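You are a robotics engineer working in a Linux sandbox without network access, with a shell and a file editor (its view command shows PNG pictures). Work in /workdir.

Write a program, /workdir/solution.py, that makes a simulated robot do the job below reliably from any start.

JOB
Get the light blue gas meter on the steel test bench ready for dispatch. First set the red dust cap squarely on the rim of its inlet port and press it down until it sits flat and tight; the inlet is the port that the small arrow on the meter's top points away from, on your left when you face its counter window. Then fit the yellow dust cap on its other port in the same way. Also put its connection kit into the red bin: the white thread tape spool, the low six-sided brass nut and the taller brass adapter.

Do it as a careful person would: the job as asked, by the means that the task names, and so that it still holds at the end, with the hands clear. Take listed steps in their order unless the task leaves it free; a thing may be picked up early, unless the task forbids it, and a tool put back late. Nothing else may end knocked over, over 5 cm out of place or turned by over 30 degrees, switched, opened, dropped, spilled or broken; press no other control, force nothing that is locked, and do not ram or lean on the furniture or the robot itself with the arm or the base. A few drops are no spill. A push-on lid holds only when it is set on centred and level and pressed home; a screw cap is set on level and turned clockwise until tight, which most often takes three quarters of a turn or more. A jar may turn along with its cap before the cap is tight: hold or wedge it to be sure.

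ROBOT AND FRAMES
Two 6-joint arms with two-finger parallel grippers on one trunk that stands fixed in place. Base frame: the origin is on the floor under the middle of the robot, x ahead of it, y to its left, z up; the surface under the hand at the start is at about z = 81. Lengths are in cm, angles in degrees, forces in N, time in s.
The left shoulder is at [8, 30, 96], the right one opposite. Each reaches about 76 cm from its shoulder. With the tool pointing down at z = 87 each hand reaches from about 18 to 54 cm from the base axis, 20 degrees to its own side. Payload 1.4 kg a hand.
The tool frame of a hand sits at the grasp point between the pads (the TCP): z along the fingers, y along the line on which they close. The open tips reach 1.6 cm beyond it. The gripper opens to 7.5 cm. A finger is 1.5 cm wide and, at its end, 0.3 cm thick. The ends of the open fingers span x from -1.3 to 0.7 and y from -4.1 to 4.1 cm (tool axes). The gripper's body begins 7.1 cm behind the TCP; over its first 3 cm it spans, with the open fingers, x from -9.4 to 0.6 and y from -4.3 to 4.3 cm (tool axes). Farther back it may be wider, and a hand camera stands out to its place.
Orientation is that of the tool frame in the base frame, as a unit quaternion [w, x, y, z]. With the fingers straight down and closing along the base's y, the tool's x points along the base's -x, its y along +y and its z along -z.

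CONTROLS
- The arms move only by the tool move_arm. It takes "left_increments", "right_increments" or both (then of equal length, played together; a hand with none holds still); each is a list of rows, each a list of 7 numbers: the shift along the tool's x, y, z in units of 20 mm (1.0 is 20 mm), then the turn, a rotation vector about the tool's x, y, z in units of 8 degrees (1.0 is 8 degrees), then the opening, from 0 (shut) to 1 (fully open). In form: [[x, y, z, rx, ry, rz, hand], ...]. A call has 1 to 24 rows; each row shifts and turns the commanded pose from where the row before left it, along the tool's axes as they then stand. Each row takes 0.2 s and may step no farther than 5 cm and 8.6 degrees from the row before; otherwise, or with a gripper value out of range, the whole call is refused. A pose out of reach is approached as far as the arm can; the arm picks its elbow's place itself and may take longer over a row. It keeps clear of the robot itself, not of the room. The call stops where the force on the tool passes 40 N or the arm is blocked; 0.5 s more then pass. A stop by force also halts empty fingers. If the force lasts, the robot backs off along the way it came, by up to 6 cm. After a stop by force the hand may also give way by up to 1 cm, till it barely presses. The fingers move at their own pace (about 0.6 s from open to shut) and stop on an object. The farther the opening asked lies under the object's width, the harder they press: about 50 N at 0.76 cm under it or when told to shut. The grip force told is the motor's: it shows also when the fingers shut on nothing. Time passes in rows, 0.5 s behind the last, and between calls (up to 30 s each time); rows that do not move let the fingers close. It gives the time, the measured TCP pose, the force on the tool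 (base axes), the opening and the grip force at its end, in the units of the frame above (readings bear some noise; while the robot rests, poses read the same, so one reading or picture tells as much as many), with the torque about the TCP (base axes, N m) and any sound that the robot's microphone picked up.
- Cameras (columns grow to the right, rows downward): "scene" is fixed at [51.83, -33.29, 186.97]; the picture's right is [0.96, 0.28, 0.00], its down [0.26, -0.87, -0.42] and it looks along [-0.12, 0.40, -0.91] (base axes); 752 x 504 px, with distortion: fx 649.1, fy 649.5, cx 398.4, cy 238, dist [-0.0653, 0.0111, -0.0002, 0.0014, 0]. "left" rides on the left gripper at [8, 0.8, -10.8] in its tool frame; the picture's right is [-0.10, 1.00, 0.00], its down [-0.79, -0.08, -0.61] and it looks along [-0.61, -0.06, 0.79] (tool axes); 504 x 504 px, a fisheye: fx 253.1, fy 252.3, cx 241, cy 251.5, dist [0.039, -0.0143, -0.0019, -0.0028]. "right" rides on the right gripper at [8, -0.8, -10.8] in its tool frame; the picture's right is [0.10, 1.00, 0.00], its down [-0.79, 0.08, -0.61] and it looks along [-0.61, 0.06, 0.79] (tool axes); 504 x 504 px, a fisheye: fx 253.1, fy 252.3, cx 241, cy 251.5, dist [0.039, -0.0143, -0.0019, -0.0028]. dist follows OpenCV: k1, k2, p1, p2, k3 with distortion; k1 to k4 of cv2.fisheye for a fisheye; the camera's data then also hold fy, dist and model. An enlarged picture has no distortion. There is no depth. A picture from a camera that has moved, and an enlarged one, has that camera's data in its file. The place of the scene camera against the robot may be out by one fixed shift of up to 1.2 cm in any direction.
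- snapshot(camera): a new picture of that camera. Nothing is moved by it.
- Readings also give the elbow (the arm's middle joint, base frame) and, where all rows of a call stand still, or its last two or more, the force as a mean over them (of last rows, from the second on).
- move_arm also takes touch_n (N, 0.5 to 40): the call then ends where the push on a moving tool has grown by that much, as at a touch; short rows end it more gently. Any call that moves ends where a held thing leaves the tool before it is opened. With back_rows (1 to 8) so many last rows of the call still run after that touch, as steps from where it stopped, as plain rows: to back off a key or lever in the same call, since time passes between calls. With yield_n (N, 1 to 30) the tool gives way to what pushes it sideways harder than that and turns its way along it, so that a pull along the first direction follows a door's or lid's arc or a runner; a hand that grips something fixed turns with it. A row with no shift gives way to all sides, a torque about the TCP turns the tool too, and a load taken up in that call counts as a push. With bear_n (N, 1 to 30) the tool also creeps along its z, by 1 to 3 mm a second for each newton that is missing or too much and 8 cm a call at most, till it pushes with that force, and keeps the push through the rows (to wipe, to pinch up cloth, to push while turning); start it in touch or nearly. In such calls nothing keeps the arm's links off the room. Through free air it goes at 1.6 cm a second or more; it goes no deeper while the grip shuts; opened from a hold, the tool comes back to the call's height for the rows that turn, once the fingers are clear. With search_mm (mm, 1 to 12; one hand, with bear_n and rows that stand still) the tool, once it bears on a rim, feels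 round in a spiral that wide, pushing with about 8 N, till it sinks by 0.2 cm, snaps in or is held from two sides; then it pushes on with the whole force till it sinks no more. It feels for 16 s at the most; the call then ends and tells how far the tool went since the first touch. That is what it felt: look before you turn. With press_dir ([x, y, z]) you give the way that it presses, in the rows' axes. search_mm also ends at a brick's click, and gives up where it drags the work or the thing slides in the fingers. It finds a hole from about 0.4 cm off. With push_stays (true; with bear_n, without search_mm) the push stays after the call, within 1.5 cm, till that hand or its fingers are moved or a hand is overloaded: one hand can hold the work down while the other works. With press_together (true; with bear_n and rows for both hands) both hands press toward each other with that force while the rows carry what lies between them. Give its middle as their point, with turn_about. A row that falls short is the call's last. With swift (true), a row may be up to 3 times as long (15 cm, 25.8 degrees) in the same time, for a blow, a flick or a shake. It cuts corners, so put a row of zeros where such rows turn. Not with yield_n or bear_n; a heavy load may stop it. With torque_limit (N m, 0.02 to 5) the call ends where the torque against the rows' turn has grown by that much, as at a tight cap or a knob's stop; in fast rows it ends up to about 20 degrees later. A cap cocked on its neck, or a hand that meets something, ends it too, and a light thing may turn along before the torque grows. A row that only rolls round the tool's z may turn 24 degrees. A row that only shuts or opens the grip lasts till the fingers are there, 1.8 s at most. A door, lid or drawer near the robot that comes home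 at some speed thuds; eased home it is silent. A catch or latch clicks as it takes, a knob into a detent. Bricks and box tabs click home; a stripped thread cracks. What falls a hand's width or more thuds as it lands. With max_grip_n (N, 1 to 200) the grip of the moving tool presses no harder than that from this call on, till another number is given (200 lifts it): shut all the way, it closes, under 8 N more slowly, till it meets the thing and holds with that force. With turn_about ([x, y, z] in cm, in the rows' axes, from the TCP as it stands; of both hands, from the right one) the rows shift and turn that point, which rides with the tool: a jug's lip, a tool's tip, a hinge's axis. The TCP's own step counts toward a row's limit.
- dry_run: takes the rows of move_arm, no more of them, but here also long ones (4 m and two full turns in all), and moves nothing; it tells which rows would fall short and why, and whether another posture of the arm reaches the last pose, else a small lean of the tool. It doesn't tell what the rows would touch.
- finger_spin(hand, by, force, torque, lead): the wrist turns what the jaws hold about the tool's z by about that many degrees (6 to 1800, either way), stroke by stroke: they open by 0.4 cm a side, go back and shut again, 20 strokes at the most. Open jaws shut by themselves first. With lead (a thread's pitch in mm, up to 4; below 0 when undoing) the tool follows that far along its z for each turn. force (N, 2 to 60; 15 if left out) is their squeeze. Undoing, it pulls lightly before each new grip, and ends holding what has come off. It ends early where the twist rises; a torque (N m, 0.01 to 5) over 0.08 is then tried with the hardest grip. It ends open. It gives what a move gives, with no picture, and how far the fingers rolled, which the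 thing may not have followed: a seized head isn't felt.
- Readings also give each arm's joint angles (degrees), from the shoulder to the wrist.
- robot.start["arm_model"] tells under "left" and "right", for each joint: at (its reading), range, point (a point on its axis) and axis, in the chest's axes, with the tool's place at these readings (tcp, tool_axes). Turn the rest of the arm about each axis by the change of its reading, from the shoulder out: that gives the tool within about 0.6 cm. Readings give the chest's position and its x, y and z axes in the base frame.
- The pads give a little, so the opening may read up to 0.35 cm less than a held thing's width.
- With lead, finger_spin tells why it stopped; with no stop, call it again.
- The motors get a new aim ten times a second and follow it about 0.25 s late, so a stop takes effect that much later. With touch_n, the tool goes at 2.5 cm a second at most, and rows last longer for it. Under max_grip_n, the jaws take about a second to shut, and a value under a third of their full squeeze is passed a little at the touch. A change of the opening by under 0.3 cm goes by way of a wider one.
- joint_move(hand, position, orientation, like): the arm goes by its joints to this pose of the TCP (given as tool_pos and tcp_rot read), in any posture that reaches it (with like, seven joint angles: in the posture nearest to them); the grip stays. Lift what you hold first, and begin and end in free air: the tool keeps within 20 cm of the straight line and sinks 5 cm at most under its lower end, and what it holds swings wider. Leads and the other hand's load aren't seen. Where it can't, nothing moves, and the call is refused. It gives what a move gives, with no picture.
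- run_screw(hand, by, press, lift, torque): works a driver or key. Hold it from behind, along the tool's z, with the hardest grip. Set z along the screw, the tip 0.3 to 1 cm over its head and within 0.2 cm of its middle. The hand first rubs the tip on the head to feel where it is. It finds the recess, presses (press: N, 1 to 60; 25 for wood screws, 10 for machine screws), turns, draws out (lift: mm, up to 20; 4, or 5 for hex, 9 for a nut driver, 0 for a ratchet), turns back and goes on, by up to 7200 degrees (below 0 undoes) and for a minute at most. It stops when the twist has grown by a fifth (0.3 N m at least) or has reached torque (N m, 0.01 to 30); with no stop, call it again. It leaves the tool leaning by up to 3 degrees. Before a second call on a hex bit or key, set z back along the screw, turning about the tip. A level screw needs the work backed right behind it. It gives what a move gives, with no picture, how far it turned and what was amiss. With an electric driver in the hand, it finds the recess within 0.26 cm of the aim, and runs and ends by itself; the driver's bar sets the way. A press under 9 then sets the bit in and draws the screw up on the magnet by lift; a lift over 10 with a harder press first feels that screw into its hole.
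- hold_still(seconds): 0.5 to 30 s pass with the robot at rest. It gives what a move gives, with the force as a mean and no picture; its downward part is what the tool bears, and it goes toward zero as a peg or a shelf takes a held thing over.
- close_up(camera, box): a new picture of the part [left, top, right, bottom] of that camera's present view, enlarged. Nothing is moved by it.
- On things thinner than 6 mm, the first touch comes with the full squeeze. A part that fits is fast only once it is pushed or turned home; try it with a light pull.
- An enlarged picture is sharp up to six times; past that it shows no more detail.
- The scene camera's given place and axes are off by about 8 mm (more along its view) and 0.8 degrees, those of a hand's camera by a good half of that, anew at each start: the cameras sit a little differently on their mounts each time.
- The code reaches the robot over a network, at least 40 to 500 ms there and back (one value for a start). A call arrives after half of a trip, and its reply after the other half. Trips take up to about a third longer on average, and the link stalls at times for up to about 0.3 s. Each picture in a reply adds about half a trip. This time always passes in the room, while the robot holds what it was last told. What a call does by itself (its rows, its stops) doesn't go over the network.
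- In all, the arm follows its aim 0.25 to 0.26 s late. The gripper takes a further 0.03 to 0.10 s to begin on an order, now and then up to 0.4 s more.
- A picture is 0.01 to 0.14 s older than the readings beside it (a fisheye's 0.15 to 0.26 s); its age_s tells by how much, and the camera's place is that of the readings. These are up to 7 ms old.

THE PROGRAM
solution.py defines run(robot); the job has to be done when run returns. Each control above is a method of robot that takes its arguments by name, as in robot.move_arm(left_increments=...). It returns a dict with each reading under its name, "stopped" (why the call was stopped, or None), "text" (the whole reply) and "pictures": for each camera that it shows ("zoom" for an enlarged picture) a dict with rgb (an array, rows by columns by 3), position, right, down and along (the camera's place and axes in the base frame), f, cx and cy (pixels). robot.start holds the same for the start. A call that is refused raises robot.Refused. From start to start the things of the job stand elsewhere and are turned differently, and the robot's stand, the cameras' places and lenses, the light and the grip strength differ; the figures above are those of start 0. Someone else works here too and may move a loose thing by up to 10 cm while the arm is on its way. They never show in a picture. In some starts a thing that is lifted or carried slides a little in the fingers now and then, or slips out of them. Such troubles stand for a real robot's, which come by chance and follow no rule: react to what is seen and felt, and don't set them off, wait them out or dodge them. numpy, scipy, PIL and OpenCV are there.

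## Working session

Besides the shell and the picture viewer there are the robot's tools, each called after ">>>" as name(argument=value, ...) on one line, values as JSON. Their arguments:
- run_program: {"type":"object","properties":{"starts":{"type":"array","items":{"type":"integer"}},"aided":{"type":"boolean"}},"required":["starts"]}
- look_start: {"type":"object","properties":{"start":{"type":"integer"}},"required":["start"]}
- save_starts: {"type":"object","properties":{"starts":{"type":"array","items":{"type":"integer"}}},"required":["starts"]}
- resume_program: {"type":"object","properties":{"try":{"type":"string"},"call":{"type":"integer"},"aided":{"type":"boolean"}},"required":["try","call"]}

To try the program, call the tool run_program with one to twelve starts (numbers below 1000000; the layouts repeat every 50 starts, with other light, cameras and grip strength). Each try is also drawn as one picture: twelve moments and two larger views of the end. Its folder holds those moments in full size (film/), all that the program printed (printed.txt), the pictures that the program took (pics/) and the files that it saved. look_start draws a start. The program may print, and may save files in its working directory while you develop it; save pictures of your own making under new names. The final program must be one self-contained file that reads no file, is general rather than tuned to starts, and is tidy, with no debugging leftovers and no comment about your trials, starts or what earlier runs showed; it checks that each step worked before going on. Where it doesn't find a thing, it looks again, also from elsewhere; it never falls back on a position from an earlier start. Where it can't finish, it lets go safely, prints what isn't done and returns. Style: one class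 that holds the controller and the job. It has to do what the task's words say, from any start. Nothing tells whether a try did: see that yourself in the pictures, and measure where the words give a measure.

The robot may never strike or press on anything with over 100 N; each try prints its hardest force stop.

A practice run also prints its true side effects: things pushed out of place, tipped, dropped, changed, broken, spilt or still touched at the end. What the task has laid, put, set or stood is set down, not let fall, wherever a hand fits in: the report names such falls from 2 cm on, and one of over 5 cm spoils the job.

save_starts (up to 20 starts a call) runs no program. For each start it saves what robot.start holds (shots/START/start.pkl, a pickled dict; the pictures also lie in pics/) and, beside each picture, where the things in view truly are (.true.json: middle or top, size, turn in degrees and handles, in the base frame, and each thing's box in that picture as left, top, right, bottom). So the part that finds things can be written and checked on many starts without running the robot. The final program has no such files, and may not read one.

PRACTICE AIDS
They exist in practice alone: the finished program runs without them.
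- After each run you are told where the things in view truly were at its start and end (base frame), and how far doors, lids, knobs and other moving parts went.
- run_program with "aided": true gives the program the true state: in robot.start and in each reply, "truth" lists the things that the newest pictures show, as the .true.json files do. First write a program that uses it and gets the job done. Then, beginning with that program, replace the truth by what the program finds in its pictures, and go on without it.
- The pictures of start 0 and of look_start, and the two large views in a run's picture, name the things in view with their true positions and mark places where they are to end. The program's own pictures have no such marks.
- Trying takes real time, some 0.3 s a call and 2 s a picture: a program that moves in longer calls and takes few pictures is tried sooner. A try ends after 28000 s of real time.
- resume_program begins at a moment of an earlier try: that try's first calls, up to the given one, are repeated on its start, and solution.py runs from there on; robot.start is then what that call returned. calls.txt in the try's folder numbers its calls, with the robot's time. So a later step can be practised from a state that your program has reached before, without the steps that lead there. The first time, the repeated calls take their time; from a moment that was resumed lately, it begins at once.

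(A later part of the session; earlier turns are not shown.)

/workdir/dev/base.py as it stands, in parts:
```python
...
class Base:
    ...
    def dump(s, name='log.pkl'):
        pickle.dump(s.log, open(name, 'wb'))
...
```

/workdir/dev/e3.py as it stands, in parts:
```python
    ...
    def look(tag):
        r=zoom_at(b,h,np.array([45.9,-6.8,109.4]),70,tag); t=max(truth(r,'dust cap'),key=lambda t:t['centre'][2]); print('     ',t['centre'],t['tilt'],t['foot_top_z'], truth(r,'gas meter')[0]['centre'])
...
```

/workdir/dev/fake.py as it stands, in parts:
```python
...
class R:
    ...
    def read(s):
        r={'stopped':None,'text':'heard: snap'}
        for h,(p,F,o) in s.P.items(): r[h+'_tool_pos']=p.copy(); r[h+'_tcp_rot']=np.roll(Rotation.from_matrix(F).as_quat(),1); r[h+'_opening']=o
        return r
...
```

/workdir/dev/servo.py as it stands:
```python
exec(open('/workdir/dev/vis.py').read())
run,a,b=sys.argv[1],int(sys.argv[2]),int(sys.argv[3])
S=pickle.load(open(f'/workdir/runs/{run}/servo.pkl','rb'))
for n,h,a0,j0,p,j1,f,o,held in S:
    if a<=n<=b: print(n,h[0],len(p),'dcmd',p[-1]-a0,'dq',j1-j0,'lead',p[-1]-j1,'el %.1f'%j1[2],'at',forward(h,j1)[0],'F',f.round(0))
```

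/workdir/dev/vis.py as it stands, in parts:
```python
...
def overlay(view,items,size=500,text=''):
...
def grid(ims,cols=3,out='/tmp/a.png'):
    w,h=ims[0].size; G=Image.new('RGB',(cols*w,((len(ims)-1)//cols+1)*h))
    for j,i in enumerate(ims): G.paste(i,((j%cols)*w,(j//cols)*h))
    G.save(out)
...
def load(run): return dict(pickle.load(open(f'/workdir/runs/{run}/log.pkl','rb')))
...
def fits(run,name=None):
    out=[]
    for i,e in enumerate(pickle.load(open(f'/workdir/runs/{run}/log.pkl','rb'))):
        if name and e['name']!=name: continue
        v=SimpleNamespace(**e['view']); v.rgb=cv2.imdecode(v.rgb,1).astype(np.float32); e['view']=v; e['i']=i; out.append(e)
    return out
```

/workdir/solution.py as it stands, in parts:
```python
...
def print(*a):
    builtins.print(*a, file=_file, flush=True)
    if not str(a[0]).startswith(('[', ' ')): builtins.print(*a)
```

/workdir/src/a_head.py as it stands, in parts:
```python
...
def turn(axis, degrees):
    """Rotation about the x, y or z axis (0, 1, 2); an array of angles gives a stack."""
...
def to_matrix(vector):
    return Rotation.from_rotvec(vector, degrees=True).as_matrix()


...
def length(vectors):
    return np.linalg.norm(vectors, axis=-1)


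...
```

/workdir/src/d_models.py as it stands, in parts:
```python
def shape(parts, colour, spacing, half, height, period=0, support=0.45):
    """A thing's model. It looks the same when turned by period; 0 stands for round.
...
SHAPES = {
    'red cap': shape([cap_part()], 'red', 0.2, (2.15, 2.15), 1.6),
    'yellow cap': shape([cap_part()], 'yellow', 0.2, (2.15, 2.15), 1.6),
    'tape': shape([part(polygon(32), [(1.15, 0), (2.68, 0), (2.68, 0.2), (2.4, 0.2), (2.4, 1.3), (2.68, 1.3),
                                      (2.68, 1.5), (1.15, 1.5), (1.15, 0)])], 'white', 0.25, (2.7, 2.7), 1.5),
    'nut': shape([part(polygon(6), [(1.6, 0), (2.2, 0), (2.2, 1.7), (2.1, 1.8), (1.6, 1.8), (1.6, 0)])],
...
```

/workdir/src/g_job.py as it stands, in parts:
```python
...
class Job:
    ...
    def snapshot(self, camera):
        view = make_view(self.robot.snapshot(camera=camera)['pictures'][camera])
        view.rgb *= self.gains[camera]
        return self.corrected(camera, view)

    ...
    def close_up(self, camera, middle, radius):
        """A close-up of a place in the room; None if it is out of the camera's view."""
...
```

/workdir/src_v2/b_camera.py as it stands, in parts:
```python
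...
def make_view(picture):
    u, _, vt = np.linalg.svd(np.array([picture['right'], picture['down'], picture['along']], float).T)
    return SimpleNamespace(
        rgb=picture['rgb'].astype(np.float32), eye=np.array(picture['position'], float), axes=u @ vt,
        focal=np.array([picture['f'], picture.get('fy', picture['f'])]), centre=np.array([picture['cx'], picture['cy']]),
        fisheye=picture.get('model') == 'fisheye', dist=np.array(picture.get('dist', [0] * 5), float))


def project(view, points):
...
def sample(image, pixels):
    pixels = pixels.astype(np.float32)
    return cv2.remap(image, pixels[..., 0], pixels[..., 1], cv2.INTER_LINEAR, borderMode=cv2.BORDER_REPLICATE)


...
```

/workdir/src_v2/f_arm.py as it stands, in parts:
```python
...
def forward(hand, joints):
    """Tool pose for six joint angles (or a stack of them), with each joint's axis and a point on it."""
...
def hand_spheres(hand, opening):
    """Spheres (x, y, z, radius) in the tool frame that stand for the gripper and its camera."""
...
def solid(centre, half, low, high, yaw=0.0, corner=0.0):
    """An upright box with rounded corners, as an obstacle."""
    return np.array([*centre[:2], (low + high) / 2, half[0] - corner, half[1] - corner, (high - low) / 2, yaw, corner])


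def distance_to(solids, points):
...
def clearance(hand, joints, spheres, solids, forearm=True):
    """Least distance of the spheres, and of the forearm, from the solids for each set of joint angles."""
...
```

```bash
cd /workdir; for s in 3 9 10 11 12 13 14 15; do echo "--- $s"; grep -v '^\[' runs/018_start$s/log.txt | grep -v heard; tail -2 runs/018_start$s/log.txt | head -1; done; python dev/servo.py 018_start9 240 260; echo; python dev/servo.py 018_start10 414 432
```

```text
--- 3
adapter: the adapter is nowhere to be seen
adapter: the adapter is nowhere to be seen
adapter: the adapter is nowhere to be seen
adapter: the adapter is nowhere to be seen
adapter: the adapter is nowhere to be seen
Not done: the adapter is not in the bin
adapter: the adapter is nowhere to be seen
--- 9
adapter: the fingers missed the adapter
The meter is capped and its kit is in the bin.
[288 466] travel l at [23.  46.9 98.8] tilt 2 hd 46 op 2.92
--- 10
meter: the meter is nowhere to be seen
meter: the meter is nowhere to be seen
meter: the meter is nowhere to be seen
meter: the meter is nowhere to be seen
meter: the meter is nowhere to be seen
adapter: the fingers missed the adapter
The meter is capped and its kit is in the bin.
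[469 2130] travel l at [22.7 47.4 98.4] tilt 3 hd 44 op 2.93
--- 11
The meter is capped and its kit is in the bin.
[231 449] travel l at [23.4 47.1 99. ] tilt 4 hd 45 op 2.91
--- 12
The meter is capped and its kit is in the bin.
[260 563] travel l at [23.2 46.8 99.1] tilt 1 hd 46 op 3.02
--- 13
adapter: the adapter is nowhere to be seen
The meter is capped and its kit is in the bin.
[314 562] travel l at [22.9 47.  98.8] tilt 3 hd 42 op 2.88
--- 14
red cap: there is no room for the hand at the inlet
The meter is capped and its kit is in the bin.
[241 454] travel l at [23.3 47.2 98.8] tilt 5 hd 44 op 3.02
--- 15
adapter: the adapter is nowhere to be seen
adapter: the adapter is nowhere to be seen
adapter: the adapter is nowhere to be seen
adapter: the adapter is nowhere to be seen
adapter: the adapter is nowhere to be seen
Not done: the adapter is not in the bin
adapter: the adapter is nowhere to be seen
242 l 2 dcmd [ 0.71  0.78 -1.4   0.52 -0.1  -0.02] dq [ 0.77  0.13 -0.81  0.68  0.13  0.27] lead [ 0.12  0.35 -1.21  0.6  -0.    0.01] el 44.0 at [ 56.33  28.92 100.45] F [-2. -0. -2.]
244 l 15 dcmd [-27.02  -7.1   23.3  -16.2    0.01   0.02] dq [-26.67  -6.61  23.1  -15.99   0.1    0.4 ] lead [-0.23 -0.13 -1.01  0.38 -0.09 -0.36] el 67.1 at [50.27 51.07 95.15] F [-2. -1. -2.]
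246 l 7 dcmd [ -2.29  11.82 -10.52  -5.16  -1.35  -3.22] dq [ -2.27  10.81 -10.82  -4.78  -0.75  -2.95] lead [-0.25  0.88 -0.7   0.01 -0.68 -0.64] el 56.2 at [54.5  55.45 92.6 ] F [-6. -4. -1.]
248 l 4 dcmd [-0.26  3.78  2.49 -5.5  -0.49 -0.97] dq [-0.36  3.3   2.51 -5.74 -0.7  -0.89] lead [-0.15  1.36 -0.72  0.24 -0.48 -0.72] el 58.7 at [55.26 56.09 88.92] F [-0. -1.  2.]
249 l 1 dcmd [ 0.29  0.16 -0.42 -0.42 -0.   -0.02] dq [ 0.17  0.41  0.14 -0.91  0.05 -0.08] lead [-0.03  1.11 -1.28  0.73 -0.53 -0.67] el 58.9 at [55.55 56.08 88.59] F [-5. -3.  0.]
250 l 1 dcmd [-0.17 -1.55 -0.52  0.71  0.01 -0.01] dq [-0.04 -0.11 -0.03  0.35 -0.41 -0.3 ] lead [-0.16 -0.33 -1.76  1.09 -0.11 -0.38] el 58.8 at [55.48 55.98 88.66] F [-6. -2. -2.]
251 l 1 dcmd [-0.14 -0.27 -0.24  0.09  0.02  0.01] dq [-0.14 -0.21 -0.77  0.6  -0.05 -0.1 ] lead [-0.16 -0.4  -1.24  0.58 -0.04 -0.27] el 58.1 at [55.52 56.15 89.22] F [ 4.  2. -0.]
252 l 4 dcmd [ 0.49  4.86 -0.18 -4.25  0.93  0.9 ] dq [ 0.27  2.9   0.46 -4.38  0.7   0.52] lead [ 0.06  1.56 -1.87  0.72  0.18  0.11] el 58.5 at [56.57 56.58 86.88] F [-2. -2.  1.]
253 l 1 dcmd [-0.22  0.67  2.14  0.3   0.13 -0.01] dq [-0.12  0.62  1.5   0.11 -0.03  0.11] lead [-0.03  1.6  -1.23  0.9   0.33 -0.01] el 60.0 at [55.78 56.29 85.38] F [3. 1. 2.]
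254 l 1 dcmd [ 0.01 -0.   -0.94 -1.11 -0.   -0.18] dq [-0.08  0.41 -0.76 -0.67  0.2   0.03] lead [ 0.05  1.19 -1.41  0.45  0.13 -0.22] el 59.3 at [56.2  56.66 85.54] F [4. 1. 1.]
255 l 1 dcmd [ 0.18 -1.65 -0.57  0.72 -0.01 -0.06] dq [ 0.27 -0.23  0.04  0.42  0.13 -0.02] lead [-0.04 -0.23 -2.02  0.75 -0.01 -0.25] el 59.3 at [56.18 56.39 85.67] F [-8. -3. -3.]
256 l 1 dcmd [-0.16 -0.25 -0.31 -0.   -0.21 -0.06] dq [-0.31 -0.4  -0.48 -0.22 -0.16 -0.08] lead [ 0.1  -0.08 -1.85  0.98 -0.06 -0.23] el 58.8 at [56.39 56.8  86.37] F [-2. -2. -1.]
257 l 1 dcmd [ 0.13  0.52  2.16  0.31 -0.17 -0.03] dq [ 0.12  0.14  1.61  0.24 -0.07 -0.09] lead [ 0.11  0.31 -1.3   1.05 -0.16 -0.17] el 60.4 at [55.69 56.28 85.25] F [ 7.  4. -0.]
258 l 4 dcmd [0. 0. 0. 0. 0. 0.] dq [ 0.01  0.01 -0.07  0.2  -0.05  0.14] lead [ 0.11  0.29 -1.22  0.85 -0.11 -0.31] el 60.4 at [55.66 56.23 85.25] F [6. 2. 1.]
259 l 4 dcmd [0. 0. 0. 0. 0. 0.] dq [ 0.07 -0.03  0.15  0.1   0.09  0.05] lead [ 0.03  0.33 -1.38  0.75 -0.21 -0.35] el 60.5 at [55.59 56.14 85.18] F [-1. -1. -1.]
260 l 7 dcmd [  0.    -1.67 -12.02  12.92   0.     0.  ] dq [  0.02  -1.53 -11.57  12.69   0.14   0.  ] lead [ 0.01  0.18 -1.82  0.98 -0.35 -0.36] el 49.0 at [55.56 56.15 91.54] F [-5. -3. -4.]

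414 l 26 dcmd [-13.13 -32.38  59.23 -26.85   0.09   0.15] dq [-12.76 -27.91  52.87 -23.2    0.03  -0.16] lead [ 0.11  0.22 -1.82  0.69  0.13  0.4 ] el 101.2 at [45.2  30.2  95.88] F [ 5. -1.  1.]
416 l 10 dcmd [ -0.57  -3.38  20.09 -30.42   2.6    2.09] dq [ -0.86  -3.29  20.17 -30.74   1.99   2.  ] lead [ 0.41  0.13 -1.9   1.01  0.73  0.49] el 121.4 at [47.04 31.27 91.49] F [ 3. -1.  2.]
418 l 3 dcmd [ 0.34  2.93  4.01 -6.02  0.59 -0.01] dq [ 0.16  2.07  3.87 -6.08  0.47  0.1 ] lead [ 0.59  0.99 -1.76  1.07  0.85  0.37] el 125.2 at [46.86 31.28 89.07] F [0. 1. 2.]
419 l 1 dcmd [ 0.1   0.11 -0.99 -1.26  0.   -0.  ] dq [ 0.16  0.07 -0.08 -1.7   0.26 -0.19] lead [ 0.53  1.03 -2.66  1.51  0.59  0.56] el 125.2 at [47.5  31.27 89.47] F [-3. -0.  1.]
420 l 1 dcmd [ 0.07 -1.41  0.1   0.53 -0.    0.03] dq [ 0.01 -0.17  0.01  0.27  0.01  0.01] lead [ 0.58 -0.21 -2.57  1.77  0.58  0.58] el 125.2 at [47.42 31.26 89.52] F [ 2.  1. -4.]
421 l 1 dcmd [ 0.11 -0.02  0.07  0.22 -0.    0.03] dq [ 0.07 -0.22 -0.17  0.29  0.05  0.05] lead [ 0.62 -0.01 -2.33  1.7   0.52  0.55] el 125.0 at [47.44 31.22 89.71] F [ 6.  1. -1.]
422 l 1 dcmd [ 0.01  0.4   0.02 -1.93 -0.01  0.02] dq [-0.07  0.04  0.08 -1.15 -0.08 -0.16] lead [ 0.7   0.35 -2.39  0.92  0.59  0.74] el 125.1 at [47.79 31.27 89.91] F [ 0.  0. -1.]
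423 l 1 dcmd [ 0.05  0.05  0.2   0.59 -0.    0.06] dq [ 0.08 -0.02  0.01 -0.09  0.1   0.16] lead [ 0.67  0.42 -2.2   1.61  0.49  0.64] el 125.1 at [47.82 31.23 89.94] F [ 1. -1.  0.]
424 l 5 dcmd [-0.92  4.55  4.1  -5.35 -0.95  0.02] dq [-0.7   4.33  3.66 -5.27 -0.89  0.15] lead [ 0.45  0.63 -1.75  1.53  0.42  0.51] el 128.8 at [46.89 31.44 86.  ] F [ 0. -1.  2.]
425 l 1 dcmd [ 0.32 -1.04 -0.84  0.01  0.06 -0.01] dq [ 0.22 -0.13 -0.11 -0.13 -0.04 -0.01] lead [ 0.55 -0.27 -2.49  1.67  0.51  0.51] el 128.7 at [47.03 31.28 86.18] F [ 4.  1. -2.]
426 l 1 dcmd [ 0.15 -0.08 -0.37 -0.01  0.12 -0.01] dq [ 0.06 -0.04 -0.59  0.27 -0.06  0.09] lead [ 0.64 -0.32 -2.27  1.39  0.69  0.42] el 128.1 at [47.31 31.22 86.49] F [ 5.  1. -2.]
427 l 1 dcmd [ 0.08  0.01 -0.24  0.    0.16 -0.01] dq [ 0.19 -0.1  -0.15 -0.    0.3  -0.06] lead [ 0.53 -0.2  -2.36  1.4   0.54  0.46] el 127.9 at [47.42 31.18 86.65] F [ 1.  0. -3.]
428 l 1 dcmd [ 0.01  0.55  0.01 -1.58  0.1  -0.01] dq [-0.15 -0.03  0.09 -1.55 -0.04  0.  ] lead [ 0.69  0.38 -2.45  1.37  0.68  0.45] el 128.0 at [47.91 31.29 86.99] F [2. 0. 0.]
429 l 1 dcmd [ 0.11  0.02  2.73  0.8   0.08 -0.01] dq [0.27 0.07 2.   0.04 0.37 0.11] lead [ 0.53  0.33 -1.72  2.14  0.4   0.33] el 130.0 at [46.65 31.16 85.75] F [ 1. -0.  3.]
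430 l 4 dcmd [0. 0. 0. 0. 0. 0.] dq [-0.09 -0.03 -0.02  0.3  -0.22 -0.13] lead [ 0.63  0.35 -1.7   1.84  0.62  0.46] el 130.0 at [46.56 31.17 85.71] F [1. 1. 0.]
431 l 4 dcmd [0. 0. 0. 0. 0. 0.] dq [ 0.03 -0.01  0.1  -0.09  0.02  0.02] lead [ 0.59  0.37 -1.8   1.93  0.59  0.44] el 130.1 at [46.53 31.15 85.68] F [1. 0. 1.]
432 l 7 dcmd [ 0.   -8.08 -7.38 14.65  0.    0.  ] dq [-0.11 -7.75 -6.46 14.68 -0.04  0.03] lead [ 0.7   0.04 -2.73  1.91  0.63  0.41] el 123.6 at [46.06 31.2  91.41] F [-0.  1. -4.]
```

```bash
cd /workdir; sed -n 1,90p runs/018_start15/log.txt | cut -c1-200
```

```text
[8 9] mount left [0.4  0.32 0.11] 8
[16 17] mount right [-0.52  0.44  0.34] 8
[16 17] == survey meter bin red cap yellow cap tape nut adapter
[18 17]   fit#0 meter scene [ 53.3  -0.8 106.8] y22 ln [-0. -0.] sup 0.84 err [ 0.9 -0.1  1.3] ty-158 tt0
[18 17]      arrow -0.54
[19 17]   fit#1 bin scene [59.1 23.9 80.7] y-180 ln [ 0. -0.] sup 0.51 err [ 0.1  0.4 -0.3] ty0 tt0
[20 17]   fit#2 bin scene [ 48.8 -21.2  81.3] y1 ln [0. 0.] sup 0.11 err [-10.2 -44.7   0.3] ty0 tt0
[21 17]   fit#3 bin scene [73.  24.8 80.2] y91 ln [-0.  0.] sup 0.29 err [14.   1.3 -0.8] ty0 tt0
[22 17]   fit#4 bin scene [61.2 21.1 81.9] y-175 ln [-0.  0.] sup 0.36 err [ 2.2 -2.4  0.9] ty0 tt0
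[23 17]   fit#5 bin scene [57.4 27.1 78.5] y-90 ln [-0. -0.] sup 0.38 err [-1.6  3.6 -2.5] ty0 tt0
[23 17]      lip -0.50
[24 17]   fit#6 red cap scene [ 49.1 -26.4  82.6] y-0 ln [0. 0.] sup 0.84 err [ 1.1 -0.4  1.6] ty-90 tt0
[25 17]   fit#7 yellow cap scene [ 47.2 -32.4  82.8] y-0 ln [ 0. -0.] sup 0.85 err [ 1.2 -0.4  1.8] ty-90 tt0
[26 17]   fit#8 tape scene [47.2 21.7 82.1] y0 ln [-0. -0.] sup 0.60 err [ 0.8 -0.3  1.1] ty93 tt0
[27 17]   fit#9 tape scene [ 48.1 -26.3  81.2] y-0 ln [-0.  0.] sup 0.23 err [  1.7 -48.3   0.2] ty93 tt0
[28 17]   fit#10 tape scene [49.6 33.  80.8] y0 ln [-0. -0.] sup 0.20 err [ 3.2 11.  -0.2] ty93 tt0
[28 17]      in sight 0.24
[29 17]   fit#11 tape scene [ 46.1 -32.2  81.2] y-0 ln [ 0. -0.] sup 0.17 err [ -0.3 -54.2   0.2] ty93 tt0
[30 17]   fit#12 tape scene [53.4 51.6 81.5] y0 ln [0. 0.] sup 0.19 err [ 7.  29.6  0.5] ty93 tt0
[31 17]   fit#13 nut scene [ 46.6 -32.5  81.4] y53 ln [-0.  0.] sup 0.17 err [ -2.6 -65.4   0.4] ty15 tt0
[32 17]   fit#14 nut scene [49.7 33.1 81. ] y44 ln [-0.  0.] sup 0.69 err [0.5 0.2 0. ] ty15 tt0
[33 17]   fit#15 adapter scene [ 47.3 -32.   81. ] y4 ln [ 0. -0.] sup 0.18 err [ -6.3 -82.4  -0. ] ty-122 tt0
[34 17]   fit#16 adapter scene [50.2 31.9 80.7] y53 ln [-0.  0.] sup 0.38 err [ -3.4 -18.5  -0.3] ty-122 tt0
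[35 17]   fit#17 adapter scene [54.6 49.4 83.5] y28 ln [ 0. -0.] sup 0.80 err [ 1.  -1.   2.5] ty-122 tt0
[35 17] == fit_cap red cap inlet
[35 17] == locate meter right
[37 43] travel r at [ 45.5  -4.4 116.8] tilt 47 hd 32 op 7.53
[38 43]   fit#18 meter hand [ 53.1  -0.8 106. ] y-159 ln [2. 3.] sup 0.75 err [ 0.7 -0.1  0.4] ty-158 tt0
[38 43]      skew [-1.8  1.4  1.9] -> [ 52.63  -0.54 105.74]
[38 43]      arrow -0.19
[38 43] == locate red cap
[40 51] travel r at [ 44.5 -25.9  93.5] tilt 26 hd 5 op 7.53
[41 51]   fit#19 yellow cap hand [ 45.8 -32.2  81.5] y0 ln [1. 0.] sup 0.88 err [-0.2 -0.2  0.5] ty-90 tt0
[41 51]      skew [-3.   1.3  1.4] -> [ 45.87 -32.03  81.36]
[42 51]   fit#20 red cap hand [ 47.9 -26.1  81.2] y0 ln [0. 0.] sup 0.79 err [-0.1 -0.1  0.2] ty-90 tt0
[42 51]      skew [-3.1  1.4  1.4] -> [ 47.84 -26.08  81.19]
[43 51] edge 40.193224142298575
[43 51] == fetch_cap right red cap right
[43 51] == pick right red cap
[43 51]   best red cap score 0.53 [ 47.34 -25.48  82.6 ] [0. 0. 1.]
[44 57] travel r at [ 47.9 -26.1  89.4] tilt 68 hd -51 op 6.9
[45 57]   fit#22 red cap hand [ 47.9 -25.3  81.4] y0 ln [0. 2.] sup 0.89 err [-0.1  0.7  0.4] ty-90 tt0
[45 57]      skew [-3.6  2.3  0. ] -> [ 47.68 -25.24  81.43]
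[45 57]   best red cap score 1.17 [ 47.13 -24.7   82.84] [0. 0. 1.]
[46 59] travel r at [ 47.2 -25.3  88.5] tilt 67 hd -46 op 6.9
[47 59]   fit#23 red cap hand [ 47.7 -25.3  81.5] y0 ln [0. 0.] sup 0.84 err [-0.3  0.7  0.5] ty-90 tt0
[47 59]      skew [-3.6  2.5  0.2] -> [ 47.72 -25.27  81.46]
[47 59]   best red cap score 1.14 [ 47.17 -24.72  82.88] [0. 0. 1.]
[51 64]   creep 4 r at [ 47.1 -24.7  85.7] tilt 68 hd -45 op 6.9 miss [-0.07 -0.01 -0.16] lead [ 0.1 -0.5 -1.1  0.7 -0.1  0.6]
[53 66]   creep 2 r at [ 47.2 -24.6  82.9] tilt 68 hd -45 op 6.9 miss [0.04 0.07 0.02] lead [-0.2  0.5 -0.5 -0.2 -0.3  0.3]
[54 68] fingers r at [ 47.5 -24.6  83.1] tilt 68 hd -45 op 4.19
[55 70]   creep 1 r at [ 47.4 -24.7  88.8] tilt 68 hd -45 op 4.19 miss [-0.13 -0.12 -0.26] lead [-0.1 -0.5 -0.8  1.2 -0.1  0.5]
[55 70] == seat right inlet
[55 70] == locate meter right
[57 79] travel r at [ 45.8  -4.9 118.1] tilt 48 hd 32 op 4.19
[58 79]   fit#24 meter hand [ 51.9  -0.1 105.5] y-158 ln [ 2. -1.] sup 0.72 err [-0.5  0.1 -0. ] ty-160 tt0
[58 79]      skew [-3.7  1.7  0.3] -> [ 51.98   0.02 105.64]
[58 79]      arrow -0.23
[60 79]   fit#25 meter hand [ 46.6  -8.1 106.8] y105 ln [ 1. -2.] sup 0.25 err [-5.8 -7.9  1.2] ty-160 tt0
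[60 79]   fit#26 meter hand [ 51.7   0.  105.7] y21 ln [1. 0.] sup 0.61 err [-0.6  0.2  0.1] ty-160 tt0
[61 79]   fit#27 meter hand [ 54.8  31.3 109.7] y174 ln [2. 1.] sup 0.17 err [ 2.4 31.5  4.2] ty-160 tt0
[61 79]   fit#28 meter hand [ 65.5  35.9 110.7] y57 ln [0. 1.] sup 0.45 err [13.2 36.1  5.1] ty-160 tt0
[62 79]   fit#29 meter hand [ 56.1  41.5 109.6] y144 ln [-0. -1.] sup 0.18 err [ 3.8 41.7  4. ] ty-160 tt0
[62 79]   fit#30 meter hand [ 65.2  43.8 110.2] y57 ln [-0. -1.] sup 0.35 err [12.8 44.   4.6] ty-160 tt0
[63 79]   fit#31 meter hand [ 64.   60.9 107.4] y137 ln [1. 1.] sup 0.18 err [11.7 61.1  1.8] ty-160 tt0
[63 79]   fit#32 meter hand [ 73.4  60.8 107.2] y48 ln [ 2. -1.] sup 0.29 err [21.  61.   1.7] ty-160 tt0
[64 79]   fit#33 meter hand [ 61.8  63.6 103. ] y-1 ln [-1. -1.] sup 0.16 err [ 9.5 63.8 -2.6] ty-160 tt0
[64 79]   fit#34 meter hand [ 73.   68.9 103. ] y48 ln [-2. -1.] sup 0.21 err [20.7 69.1 -2.6] ty-160 tt0
[64 79] == survey meter
[66 79]   fit#35 meter scene [ 53.5  -0.8 108.1] y22 ln [ 0. -0.] sup 0.60 err [ 1.1 -0.6  2.5] ty-160 tt0
[66 79]   fit#36 meter scene [ 53.2  -0.4 107.3] y20 ln [-0. -0.] sup 0.75 err [ 0.9 -0.2  1.8] ty-160 tt0
[66 79]      arrow -0.51
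[67 108] travel r at [ 46.7  -5.3 117.6] tilt 47 hd 42 op 4.19
[68 108]   fit#37 meter hand [ 52.2  -0.2 105.1] y-158 ln [ 1. -1.] sup 0.73 err [-0.2  0.  -0.4] ty-160 tt0
[68 108]      skew [-3.8  1.   0.3] -> [ 52.25  -0.05 105.23]
[68 108]      arrow 0.34
[69 108]   fit#38 red cap hand [ 47.   -5.2 115.7] y39 ln [ 14. -14.] sup 0.80 err [-0.1 -0.3  1.2] ty-4 tt20
[69 108]   grip [1.13 0.03 1.41] [-0.93 -0.01 -0.37]
[69 108]   best inlet score 1.87 [ 57.85   1.55 110.73] [-0.15 -0.26  1.  ]
[70 112] travel r at [ 57.1   1.  113.9] tilt 68 hd 63 op 4.19
[71 112]   fit#39 port hand [ 58.8   2.2 105.7] y-158 ln [1. 1.] sup 0.57 err [0.3 0.2 0.1] ty-160 tt0
[71 112]      skew [-3.7  0.7  1.1] -> [ 58.71   2.3  105.68]
[77 119]   creep 6 r at [ 58.2   1.6 111.2] tilt 68 hd 63 op 4.19 miss [-0.09  0.04 -0.18] lead [ 0.1 -0.6  0.4 -1.2 -0.2  0.1]
[78 119]   fit#40 red cap hand [ 58.5   2.3 109.6] y60 ln [-1. -1.] sup 0.70 err [0.1 0.3 0.3] ty19 tt2
[78 119]   grip [1.17 0.06 1.33] [-0.93 -0.02 -0.37]
[79 119]   fit#41 port hand [ 58.7   2.5 105.8] y-158 ln [-0.  0.] sup 0.55 err [0.2 0.5 0.2] ty-160 tt0
[79 119]      skew [-3.7  0.9  1.1] -> [ 58.66   2.51 105.75]
[87 127]   creep 8 r at [ 58.3   1.9 110.9] tilt 67 hd 63 op 4.19 miss [ 0.04  0.02 -0.13] lead [ 0.   0.5  0.1 -0.1 -0.3  0.2]
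[90 129]   creep 3 r at [ 58.5   1.9 110.7] tilt 69 hd 63 op 4.19 miss [0.22 0.02 0.68] lead [-0.   0.8  0.9  2.8  0.  -0.1]
[93 132]   creep 3 r at [ 58.4   1.8 110.7] tilt 69 hd 63 op 4.19 miss [0.16 0.09 0.66] lead [-0.1  0.6  1.5  3.   0.5 -0.1]
```

```bash
cd /workdir; python dev/servo.py 018_start15 36 58; cat > /tmp/t.py <<'E'
exec(open('/workdir/dev/vis.py').read())
F=fits('018_start15')
for e in F[17:42]:
    print(e['i'],e['name'],[(t['centre'],t['yaw']) for t in e['truth'] if t['name']=='gas meter'])
ims=[]
for i in (18,24,37):
    e=F[i]; ims.append(overlay(e['view'],[(SHAPES['meter'],e['origin'],e['axes'])],text=str(i)))
for i in (18,24,37):
    e=F[i]; v=e['view']; yaw=np.degrees(np.arctan2(e['axes'][1,0],e['axes'][0,0]))
    x, y = np.meshgrid(np.arange(-250, 250) / 60, np.arange(-250, 250) / 60)
    g=sample(v.rgb, project(v, e['origin'] + np.dstack([x, -y, 0 * x]) @ turn(2, yaw).T))
    ims.append(Image.fromarray(np.clip(g,0,255).astype(np.uint8)))
grid(ims)
E
python /tmp/t.py; ls runs/018_start15; cat runs/018_start15/printed.txt
```

```text
37 r 40 dcmd [ 78.41  23.82 -63.55  -7.26   0.94   0.88] dq [ 77.85  22.93 -63.11  -6.74   0.96   0.3 ] lead [ 0.2   0.4  -0.08 -0.25 -0.08  0.04] el 36.1 at [ 45.52  -4.41 116.85] F [ -9.  -5. -10.]
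40 r 28 dcmd [-26.21 -15.79  67.91 -32.43   1.88  -0.7 ] dq [-25.99 -14.98  67.98 -32.75   1.78  -0.77] lead [-0.01 -0.4  -0.15  0.07  0.02  0.11] el 104.1 at [ 44.51 -25.94  93.49] F [5. 1. 1.]
44 r 18 dcmd [ 18.29  13.78  11.11 -24.44  63.44  58.28] dq [ 16.99  12.47  10.49 -24.9   63.09  58.14] lead [1.29 0.91 0.48 0.53 0.37 0.25] el 114.6 at [ 47.91 -26.13  89.4 ] F [ 1. -1.  3.]
46 r 5 dcmd [  1.1   -2.72   5.51 -10.5   -0.96  -7.02] dq [ 1.59 -1.18  5.78 -9.56 -0.41 -6.29] lead [ 0.81 -0.62  0.22 -0.4  -0.18 -0.48] el 120.4 at [ 47.16 -25.32  88.52] F [ 3.  1. -2.]
48 r 4 dcmd [ 0.79  5.04  2.37 -7.3  -0.11 -0.9 ] dq [ 1.23  3.14  2.54 -8.85 -0.12 -1.52] lead [ 0.37  1.27  0.05  1.14 -0.17  0.14] el 122.9 at [ 47.44 -24.25  86.48] F [1. 0. 1.]
49 r 1 dcmd [-0.73  0.73  0.39  0.09  0.75 -0.01] dq [0.03 1.63 0.7  1.03 0.43 0.28] lead [-0.39  0.37 -0.27  0.2   0.15 -0.14] el 123.6 at [ 46.55 -24.76  85.06] F [-3. -5.  2.]
50 r 1 dcmd [-0.2  -0.84 -0.95 -0.01  0.68  0.  ] dq [-0.36 -0.12 -0.14 -0.7   0.45 -0.85] lead [-0.22 -0.35 -1.08  0.89  0.38  0.71] el 123.5 at [ 46.78 -25.02  85.38] F [-1. -0. -2.]
51 r 1 dcmd [ 0.42 -0.34 -0.6  -0.02 -0.58  0.25] dq [ 0.14 -0.17 -0.6   0.14 -0.06  0.36] lead [ 0.06 -0.52 -1.08  0.73 -0.14  0.6 ] el 122.9 at [ 47.1  -24.73  85.72] F [-2. -2. -2.]
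52 r 4 dcmd [-0.49  5.61  2.33 -6.23 -0.86  0.84] dq [-0.24  4.57  0.87 -4.48 -0.68  1.36] lead [-0.18  0.53  0.38 -1.02 -0.32  0.08] el 123.7 at [ 47.03 -24.79  82.85] F [ 2.  4. -1.]
53 r 1 dcmd [-0.04  0.01 -0.65 -0.31 -0.15 -0.  ] dq [ 0.02 -0.02  0.18 -1.12 -0.2  -0.18] lead [-0.24  0.55 -0.45 -0.21 -0.26  0.25] el 123.9 at [ 47.21 -24.65  82.9 ] F [-0.  0.  3.]
54 r 4 dcmd [0. 0. 0. 0. 0. 0.] dq [-0.08  0.05 -0.15 -1.05  0.01 -0.18] lead [-0.17  0.5  -0.3   0.84 -0.27  0.43] el 123.8 at [ 47.54 -24.55  83.08] F [-1.  1.  1.]
55 r 8 dcmd [ -0.   -10.66  -3.21  12.87   0.    -0.  ] dq [-0.11 -9.61 -2.72 12.54 -0.14 -0.09] lead [-0.06 -0.55 -0.79  1.18 -0.13  0.52] el 121.0 at [ 47.41 -24.67  88.82] F [ 2. -1. -2.]
57 r 40 dcmd [  7.86   2.55 -81.09  65.37 -60.01 -50.61] dq [  7.47   2.15 -82.97  67.   -60.07 -49.76] lead [ 0.34 -0.15  1.09 -0.46 -0.07 -0.32] el 38.1 at [ 45.85  -4.89 118.08] F [2. 0. 3.]
17 adapter [([51.8, 0.8, 95.0], -158.0)]
18 meter [([51.8, 0.8, 95.0], -158.0), ([82.0, -24.5, 104.0], 0.0)]
19 yellow cap [([51.8, 0.8, 95.0], -158.0), ([82.0, -24.5, 104.0], 0.0)]
20 red cap [([51.8, 0.8, 95.0], -158.0), ([82.0, -24.5, 104.0], 0.0)]
21 edge [([51.8, 0.8, 95.0], -158.0), ([82.0, -24.5, 104.0], 0.0)]
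22 red cap [([51.8, 0.9, 95.0], -159.0)]
23 red cap [([51.6, 1.1, 95.0], -161.0)]
24 meter [([51.8, 1.3, 95.0], -160.0), ([82.0, -24.5, 104.0], 0.0)]
25 meter [([51.8, 1.3, 95.0], -160.0), ([82.0, -24.5, 104.0], 0.0)]
26 meter [([51.8, 1.3, 95.0], -160.0), ([82.0, -24.5, 104.0], 0.0)]
27 meter [([51.8, 1.3, 95.0], -160.0), ([82.0, -24.5, 104.0], 0.0)]
28 meter [([51.8, 1.3, 95.0], -160.0), ([82.0, -24.5, 104.0], 0.0)]
29 meter [([51.8, 1.3, 95.0], -160.0), ([82.0, -24.5, 104.0], 0.0)]
30 meter [([51.8, 1.3, 95.0], -160.0), ([82.0, -24.5, 104.0], 0.0)]
31 meter [([51.8, 1.3, 95.0], -160.0), ([82.0, -24.5, 104.0], 0.0)]
32 meter [([51.8, 1.3, 95.0], -160.0), ([82.0, -24.5, 104.0], 0.0)]
33 meter [([51.8, 1.3, 95.0], -160.0), ([82.0, -24.5, 104.0], 0.0)]
34 meter [([51.8, 1.3, 95.0], -160.0), ([82.0, -24.5, 104.0], 0.0)]
35 meter [([51.8, 1.3, 95.0], -160.0), ([82.0, -24.5, 104.0], 0.0)]
36 meter [([51.8, 1.3, 95.0], -160.0), ([82.0, -24.5, 104.0], 0.0)]
37 meter [([51.8, 1.3, 95.0], -160.0), ([82.0, -24.5, 104.0], 0.0)]
38 red cap [([51.8, 1.3, 95.0], -160.0), ([82.0, -24.5, 104.0], 0.0)]
39 port [([51.8, 1.3, 95.0], -160.0), ([82.0, -24.5, 104.0], 0.0)]
40 red cap [([51.8, 1.3, 95.0], -160.0), ([82.0, -24.5, 104.0], 0.0)]
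41 port [([51.8, 1.3, 95.0], -160.0), ([82.0, -24.5, 104.0], 0.0)]
calls.txt
film
film.png
log.pkl
log.txt
pics
printed.txt
servo.pkl
solution.py
adapter: the adapter is nowhere to be seen
adapter: the adapter is nowhere to be seen
adapter: the adapter is nowhere to be seen
adapter: the adapter is nowhere to be seen
adapter: the adapter is nowhere to be seen
Not done: the adapter is not in the bin
```

View /tmp/a.png

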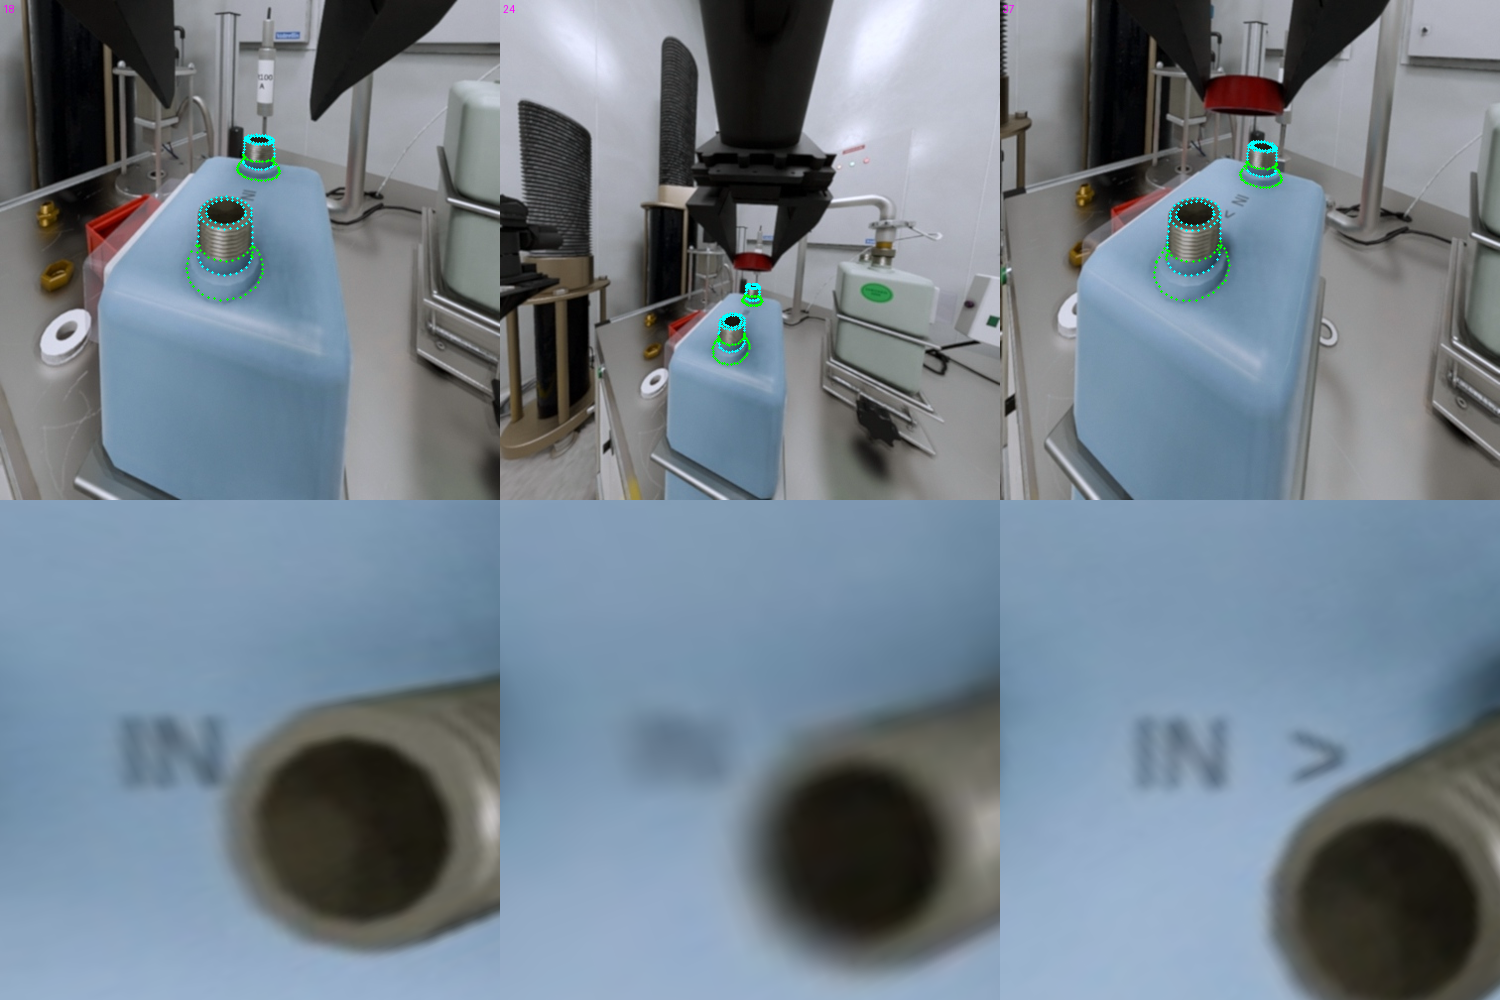

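```bash
cd /workdir; cat > /tmp/t.py <<'E'
exec(open('/workdir/dev/vis.py').read())
S=pickle.load(open('/workdir/runs/018_start15/servo.pkl','rb'))
c=np.array([51.8,0.8]); yaw=-158
at=np.r_[c,0]+turn(2,yaw)@[0,1.6,105.57]; z=at[2]
sol=[solid(at,(10,7),81,z,yaw,1.5),solid(at,(10.7,7.7),z-15,z-12,yaw),solid(at+turn(2,yaw)@[0,-9,0],(7,2),z-11,z-2.2,yaw)]
sp=hand_spheres('right',6.9)
for n,h,a0,j0,p,j1,f,o,held in S:
    if 44<=n<=55:
        pos,fr,ax,pts=forward(h,j1)
        d=distance_to(sol,pos+sp[:,:3]@fr.T)-sp[:,3]; i=d.argmin()
        print(n,j1,'hand',d[i].round(1),sp[i],(pos+fr@sp[i,:3]),'j4',pts[3],distance_to(sol,pts[3]).round(1),'wr',pts[4],distance_to(sol,pts[4]).round(1),'fore',distance_to(sol,np.linspace(pts[2],pts[3],20)).min().round(1))
n,h,a0,j0,p,j1,f,o,held=[s for s in S if s[0]==44][0]
print(clearance(h,p,sp,sol))
E
python /tmp/t.py; grep -n "" runs/018_start15/calls.txt | sed -n 42,50p | cut -c1-200
```

```text
44 [ 24.2   23.58 114.58  13.07 155.89  58.21] hand 3.5 [ -7.   0. -18.   4.] [ 39.51 -14.56 102.38] j4 [ 36.44 -16.32 105.95] 11.0 wr [ 39.69 -14.86  99.46] 7.6 fore 11.0
46 [ 25.79  22.39 120.36   3.51 155.47  51.92] hand 3.5 [ -0.3   3.4 -10.    0.9] [ 43.78 -15.99  92.15] j4 [ 34.51 -16.23 104.54] 12.6 wr [ 38.21 -14.44  98.39] 8.5 fore 12.6
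48 [ 27.02  25.54 122.9   -5.34 155.36  50.39] hand 2.8 [ -0.3   3.4 -10.    0.9] [ 43.66 -15.07  90.09] j4 [ 33.9  -15.77 102.09] 12.9 wr [ 37.86 -13.76  96.17] 8.1 fore 12.9
49 [ 27.05  27.17 123.6   -4.31 155.79  50.67] hand 3.7 [-1.32  3.4  -9.88  0.9 ] [ 43.34 -15.77  89.49] j4 [ 33.84 -15.79 101.04] 13.0 wr [ 37.48 -13.93  94.87] 8.2 fore 13.0
50 [ 26.69  27.04 123.47  -5.01 156.24  49.81] hand 3.7 [-1.32  3.4  -9.88  0.9 ] [ 43.59 -15.98  89.72] j4 [ 33.95 -15.95 101.14] 12.9 wr [ 37.7  -14.07  95.04] 8.1 fore 12.9
51 [ 26.83  26.87 122.87  -4.86 156.19  50.18] hand 3.3 [-1.32  3.4  -9.88  0.9 ] [ 43.84 -15.73  90.1 ] j4 [ 34.07 -15.8  101.41] 12.7 wr [ 37.87 -13.88  95.36] 7.9 fore 12.7
52 [ 26.59  31.44 123.74  -9.34 155.51  51.54] hand 3.8 [ -4.4    0.   -13.55   3.35] [ 39.78 -16.23  91.63] j4 [ 34.17 -15.9   98.81] 12.7 wr [ 37.89 -14.04  92.68] 7.8 fore 12.7
53 [ 26.61  31.43 123.91 -10.46 155.31  51.36] hand 3.7 [ -4.4    0.   -13.55   3.35] [ 39.83 -16.18  91.66] j4 [ 34.11 -15.92  98.77] 12.8 wr [ 37.92 -14.01  92.71] 7.7 fore 12.8
54 [ 26.53  31.47 123.76 -11.51 155.32  51.18] hand 3.5 [ -4.4    0.   -13.55   3.35] [ 40.03 -16.14  91.78] j4 [ 34.18 -15.93  98.78] 12.7 wr [ 38.1  -13.98  92.82] 7.5 fore 12.7
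55 [ 26.43  21.86 121.04   1.03 155.17  51.09] hand 3.1 [ -0.3   3.4 -10.    0.9] [ 43.77 -15.45  92.48] j4 [ 34.11 -16.03 104.58] 12.8 wr [ 38.02 -14.09  98.6 ] 8.5 fore 12.8
[7.81 7.79 7.26 6.67 6.18 5.81 5.55 5.4  5.32 5.27 4.76 4.34 3.98 3.71 3.52 3.44 3.35 3.35]
42:42 51.7 s close_up
43:43 52.3 s snapshot
44:44 56.7 s move_arm
45:45 56.8 s close_up
46:46 59.0 s move_arm
47:47 59.1 s close_up
48:48 61.3 s move_arm
49:49 62.0 s move_arm
50:50 62.8 s move_arm
```

```bash
cd /workdir; cat > solution.py <<'E'
import pickle
def run(robot):
    out=[robot.start]
    out.append(robot.snapshot(camera='scene'))
    out.append(robot.close_up(camera='scene',box=[250,80,490,320]))
    pickle.dump(out,open('look.pkl','wb'))
E
```

```text
(no output)
```

>>> resume_program(try="018_start15", call=46, aided=true)

```text
start 15: the program ran to its end; ended at 59 s after 2 calls; force stops 0; side effects: meter is still touched; picture: runs/019_start15/film.png
truly, at the start (base frame, cm): gas meter middle [51.8, 0.8, 95.0], turned -158.0 degrees; thread tape middle [46.4, 22.0, 81.7], turned 93.0 degrees; flat-cell bin middle [59.0, 23.5, 85.0], turned 0.0 degrees; union nut middle [49.2, 32.9, 81.9], turned 15.0 degrees; brass adapter middle [53.6, 50.4, 83.0], turned -122.0 degrees; dust cap middle [46.0, -32.0, 81.8], turned -90.0 degrees; dust cap middle [48.0, -26.0, 81.8], turned -90.0 degrees; clamp button middle [39.6, 42.5, 76.7], slid to -0.0 (shut 0.0, open 0.4); flow nozzle middle [69.0, 27.5, 83.1], turned -70.0 degrees; jack knob middle [69.5, -23.0, 85.2], turned to 1079.3 degrees (shut 0.0, open 1080.0); flow nozzle middle [69.5, 34.5, 83.1], turned -90.0 degrees; left flap latch middle [41.4, 36.8, 58.4], slid to 0.0 (shut 0.0, open 2.0);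 worn gasket middle [68.5, 17.5, 81.1], turned -90.0 degrees; blanking cap middle [70.0, -42.0, 81.3], turned -90.0 degrees; jack plate middle [82.0, -23.0, 89.7], slid to 2.4 (shut 0.0, open 2.4); clamp ram middle [79.0, 46.5, 94.5], slid to 0.0 (shut -0.1, open 3.4)
truly, at the end (base frame, cm): gas meter middle [51.6, 1.1, 95.0], turned -161.0 degrees; thread tape middle [46.4, 22.0, 81.7], turned 93.0 degrees; flat-cell bin middle [59.0, 23.5, 85.0], turned 0.0 degrees; union nut middle [49.2, 32.9, 81.9], turned 15.0 degrees; brass adapter middle [53.6, 50.4, 83.0], turned -122.0 degrees; dust cap middle [48.0, -26.0, 81.8], turned -90.0 degrees; dust cap middle [46.0, -32.0, 81.8], turned -90.0 degrees; jack knob middle [69.5, -23.0, 85.2], turned to 1079.3 degrees (shut 0.0, open 1080.0); blanking cap middle [70.0, -42.0, 81.3], turned -90.0 degrees; clamp button middle [39.6, 42.5, 76.7], slid to -0.0 (shut 0.0, open 0.4); pipe clamp middle [69.9, -51.2, 81.7], turned 110.0 degrees; jack plate middle [82.0, -23.0, 89.7], slid to 2.4 (shut 0.0, open 2.4); jack link middle [82.0, -30.2, 86.2], turned to -0.0 degrees (shut -10.0, open 1.0); jack link middle [82.0, -29.6, 86.2], turned to -0.0 degrees (shut -10.0, open 1.0); jack link middle [82.0, -16.4, 86.2], turned to -0.0 degrees (shut -10.0, open 1.0); jack link middle [82.0, -15.8, 86.2], turned to -0.0 degrees (shut -10.0, open 1.0)
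truly, parts that move: clamp button slides from 0 (shut) to 4 (open) mm: -0 at the start, -0 to -0 on the way, -0 at the end; jack knob turns from 0 (shut) to 1080 (open) degrees: 1079.3 at the start, 1079.3 to 1079.3 on the way, 1079.3 at the end; left flap latch slides from 0 (shut) to 20 (open) mm: 0 at the start, 0 to 0 on the way, 0 at the end; jack plate slides from 0 (shut) to 24 (open) mm: 24 at the start, 24 to 24 on the way, 24 at the end; clamp ram slides from -1 (shut) to 34 (open) mm: 0 at the start, 0 to 0 on the way, 0 at the end; jack link turns from -10 (shut) to 1 (open) degrees: -0 at the start, -0 to -0 on the way, -0 at the end; jack link turns from -10 (shut) to 1 (open) degrees: -0 at the start, -0 to -0 on the way, -0 at the end; jack link turns from -10 (shut) to 1 (open) degrees: -0 at the start, -0 to -0 on the way, -0 at the end
```

```bash
cd /workdir; cat > /tmp/t.py <<'E'
exec(open('/workdir/dev/vis.py').read())
L=pickle.load(open('/workdir/runs/019_start15/look.pkl','rb'))
r=L[0]; w,x,y,z=r['right_tcp_rot']; F=Rotation.from_quat([x,y,z,w]).as_matrix(); p=np.array(r['right_tool_pos'])
v=make_view(L[2]['pictures']['zoom']); print(v.rgb.shape)
k=2
im=Image.fromarray(v.rgb.astype(np.uint8)).resize((v.rgb.shape[1]*k,v.rgb.shape[0]*k),Image.BICUBIC); im2=im.copy(); d=ImageDraw.Draw(im2)
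sp=hand_spheres('right',6.9)
for s in sp:
    c=p+F@to_matrix([-3.6,2.4,0.2])@s[:3]+[0.9,-0.3,0]; u=project(v,c)*k; R=s[3]*v.focal[0]/length(c-v.eye)*k
    d.ellipse([u[0]-R,u[1]-R,u[0]+R,u[1]+R],outline=(0,255,0))
grid([im,im2],2)
E
python /tmp/t.py
```

```text
(503, 752, 3)
```

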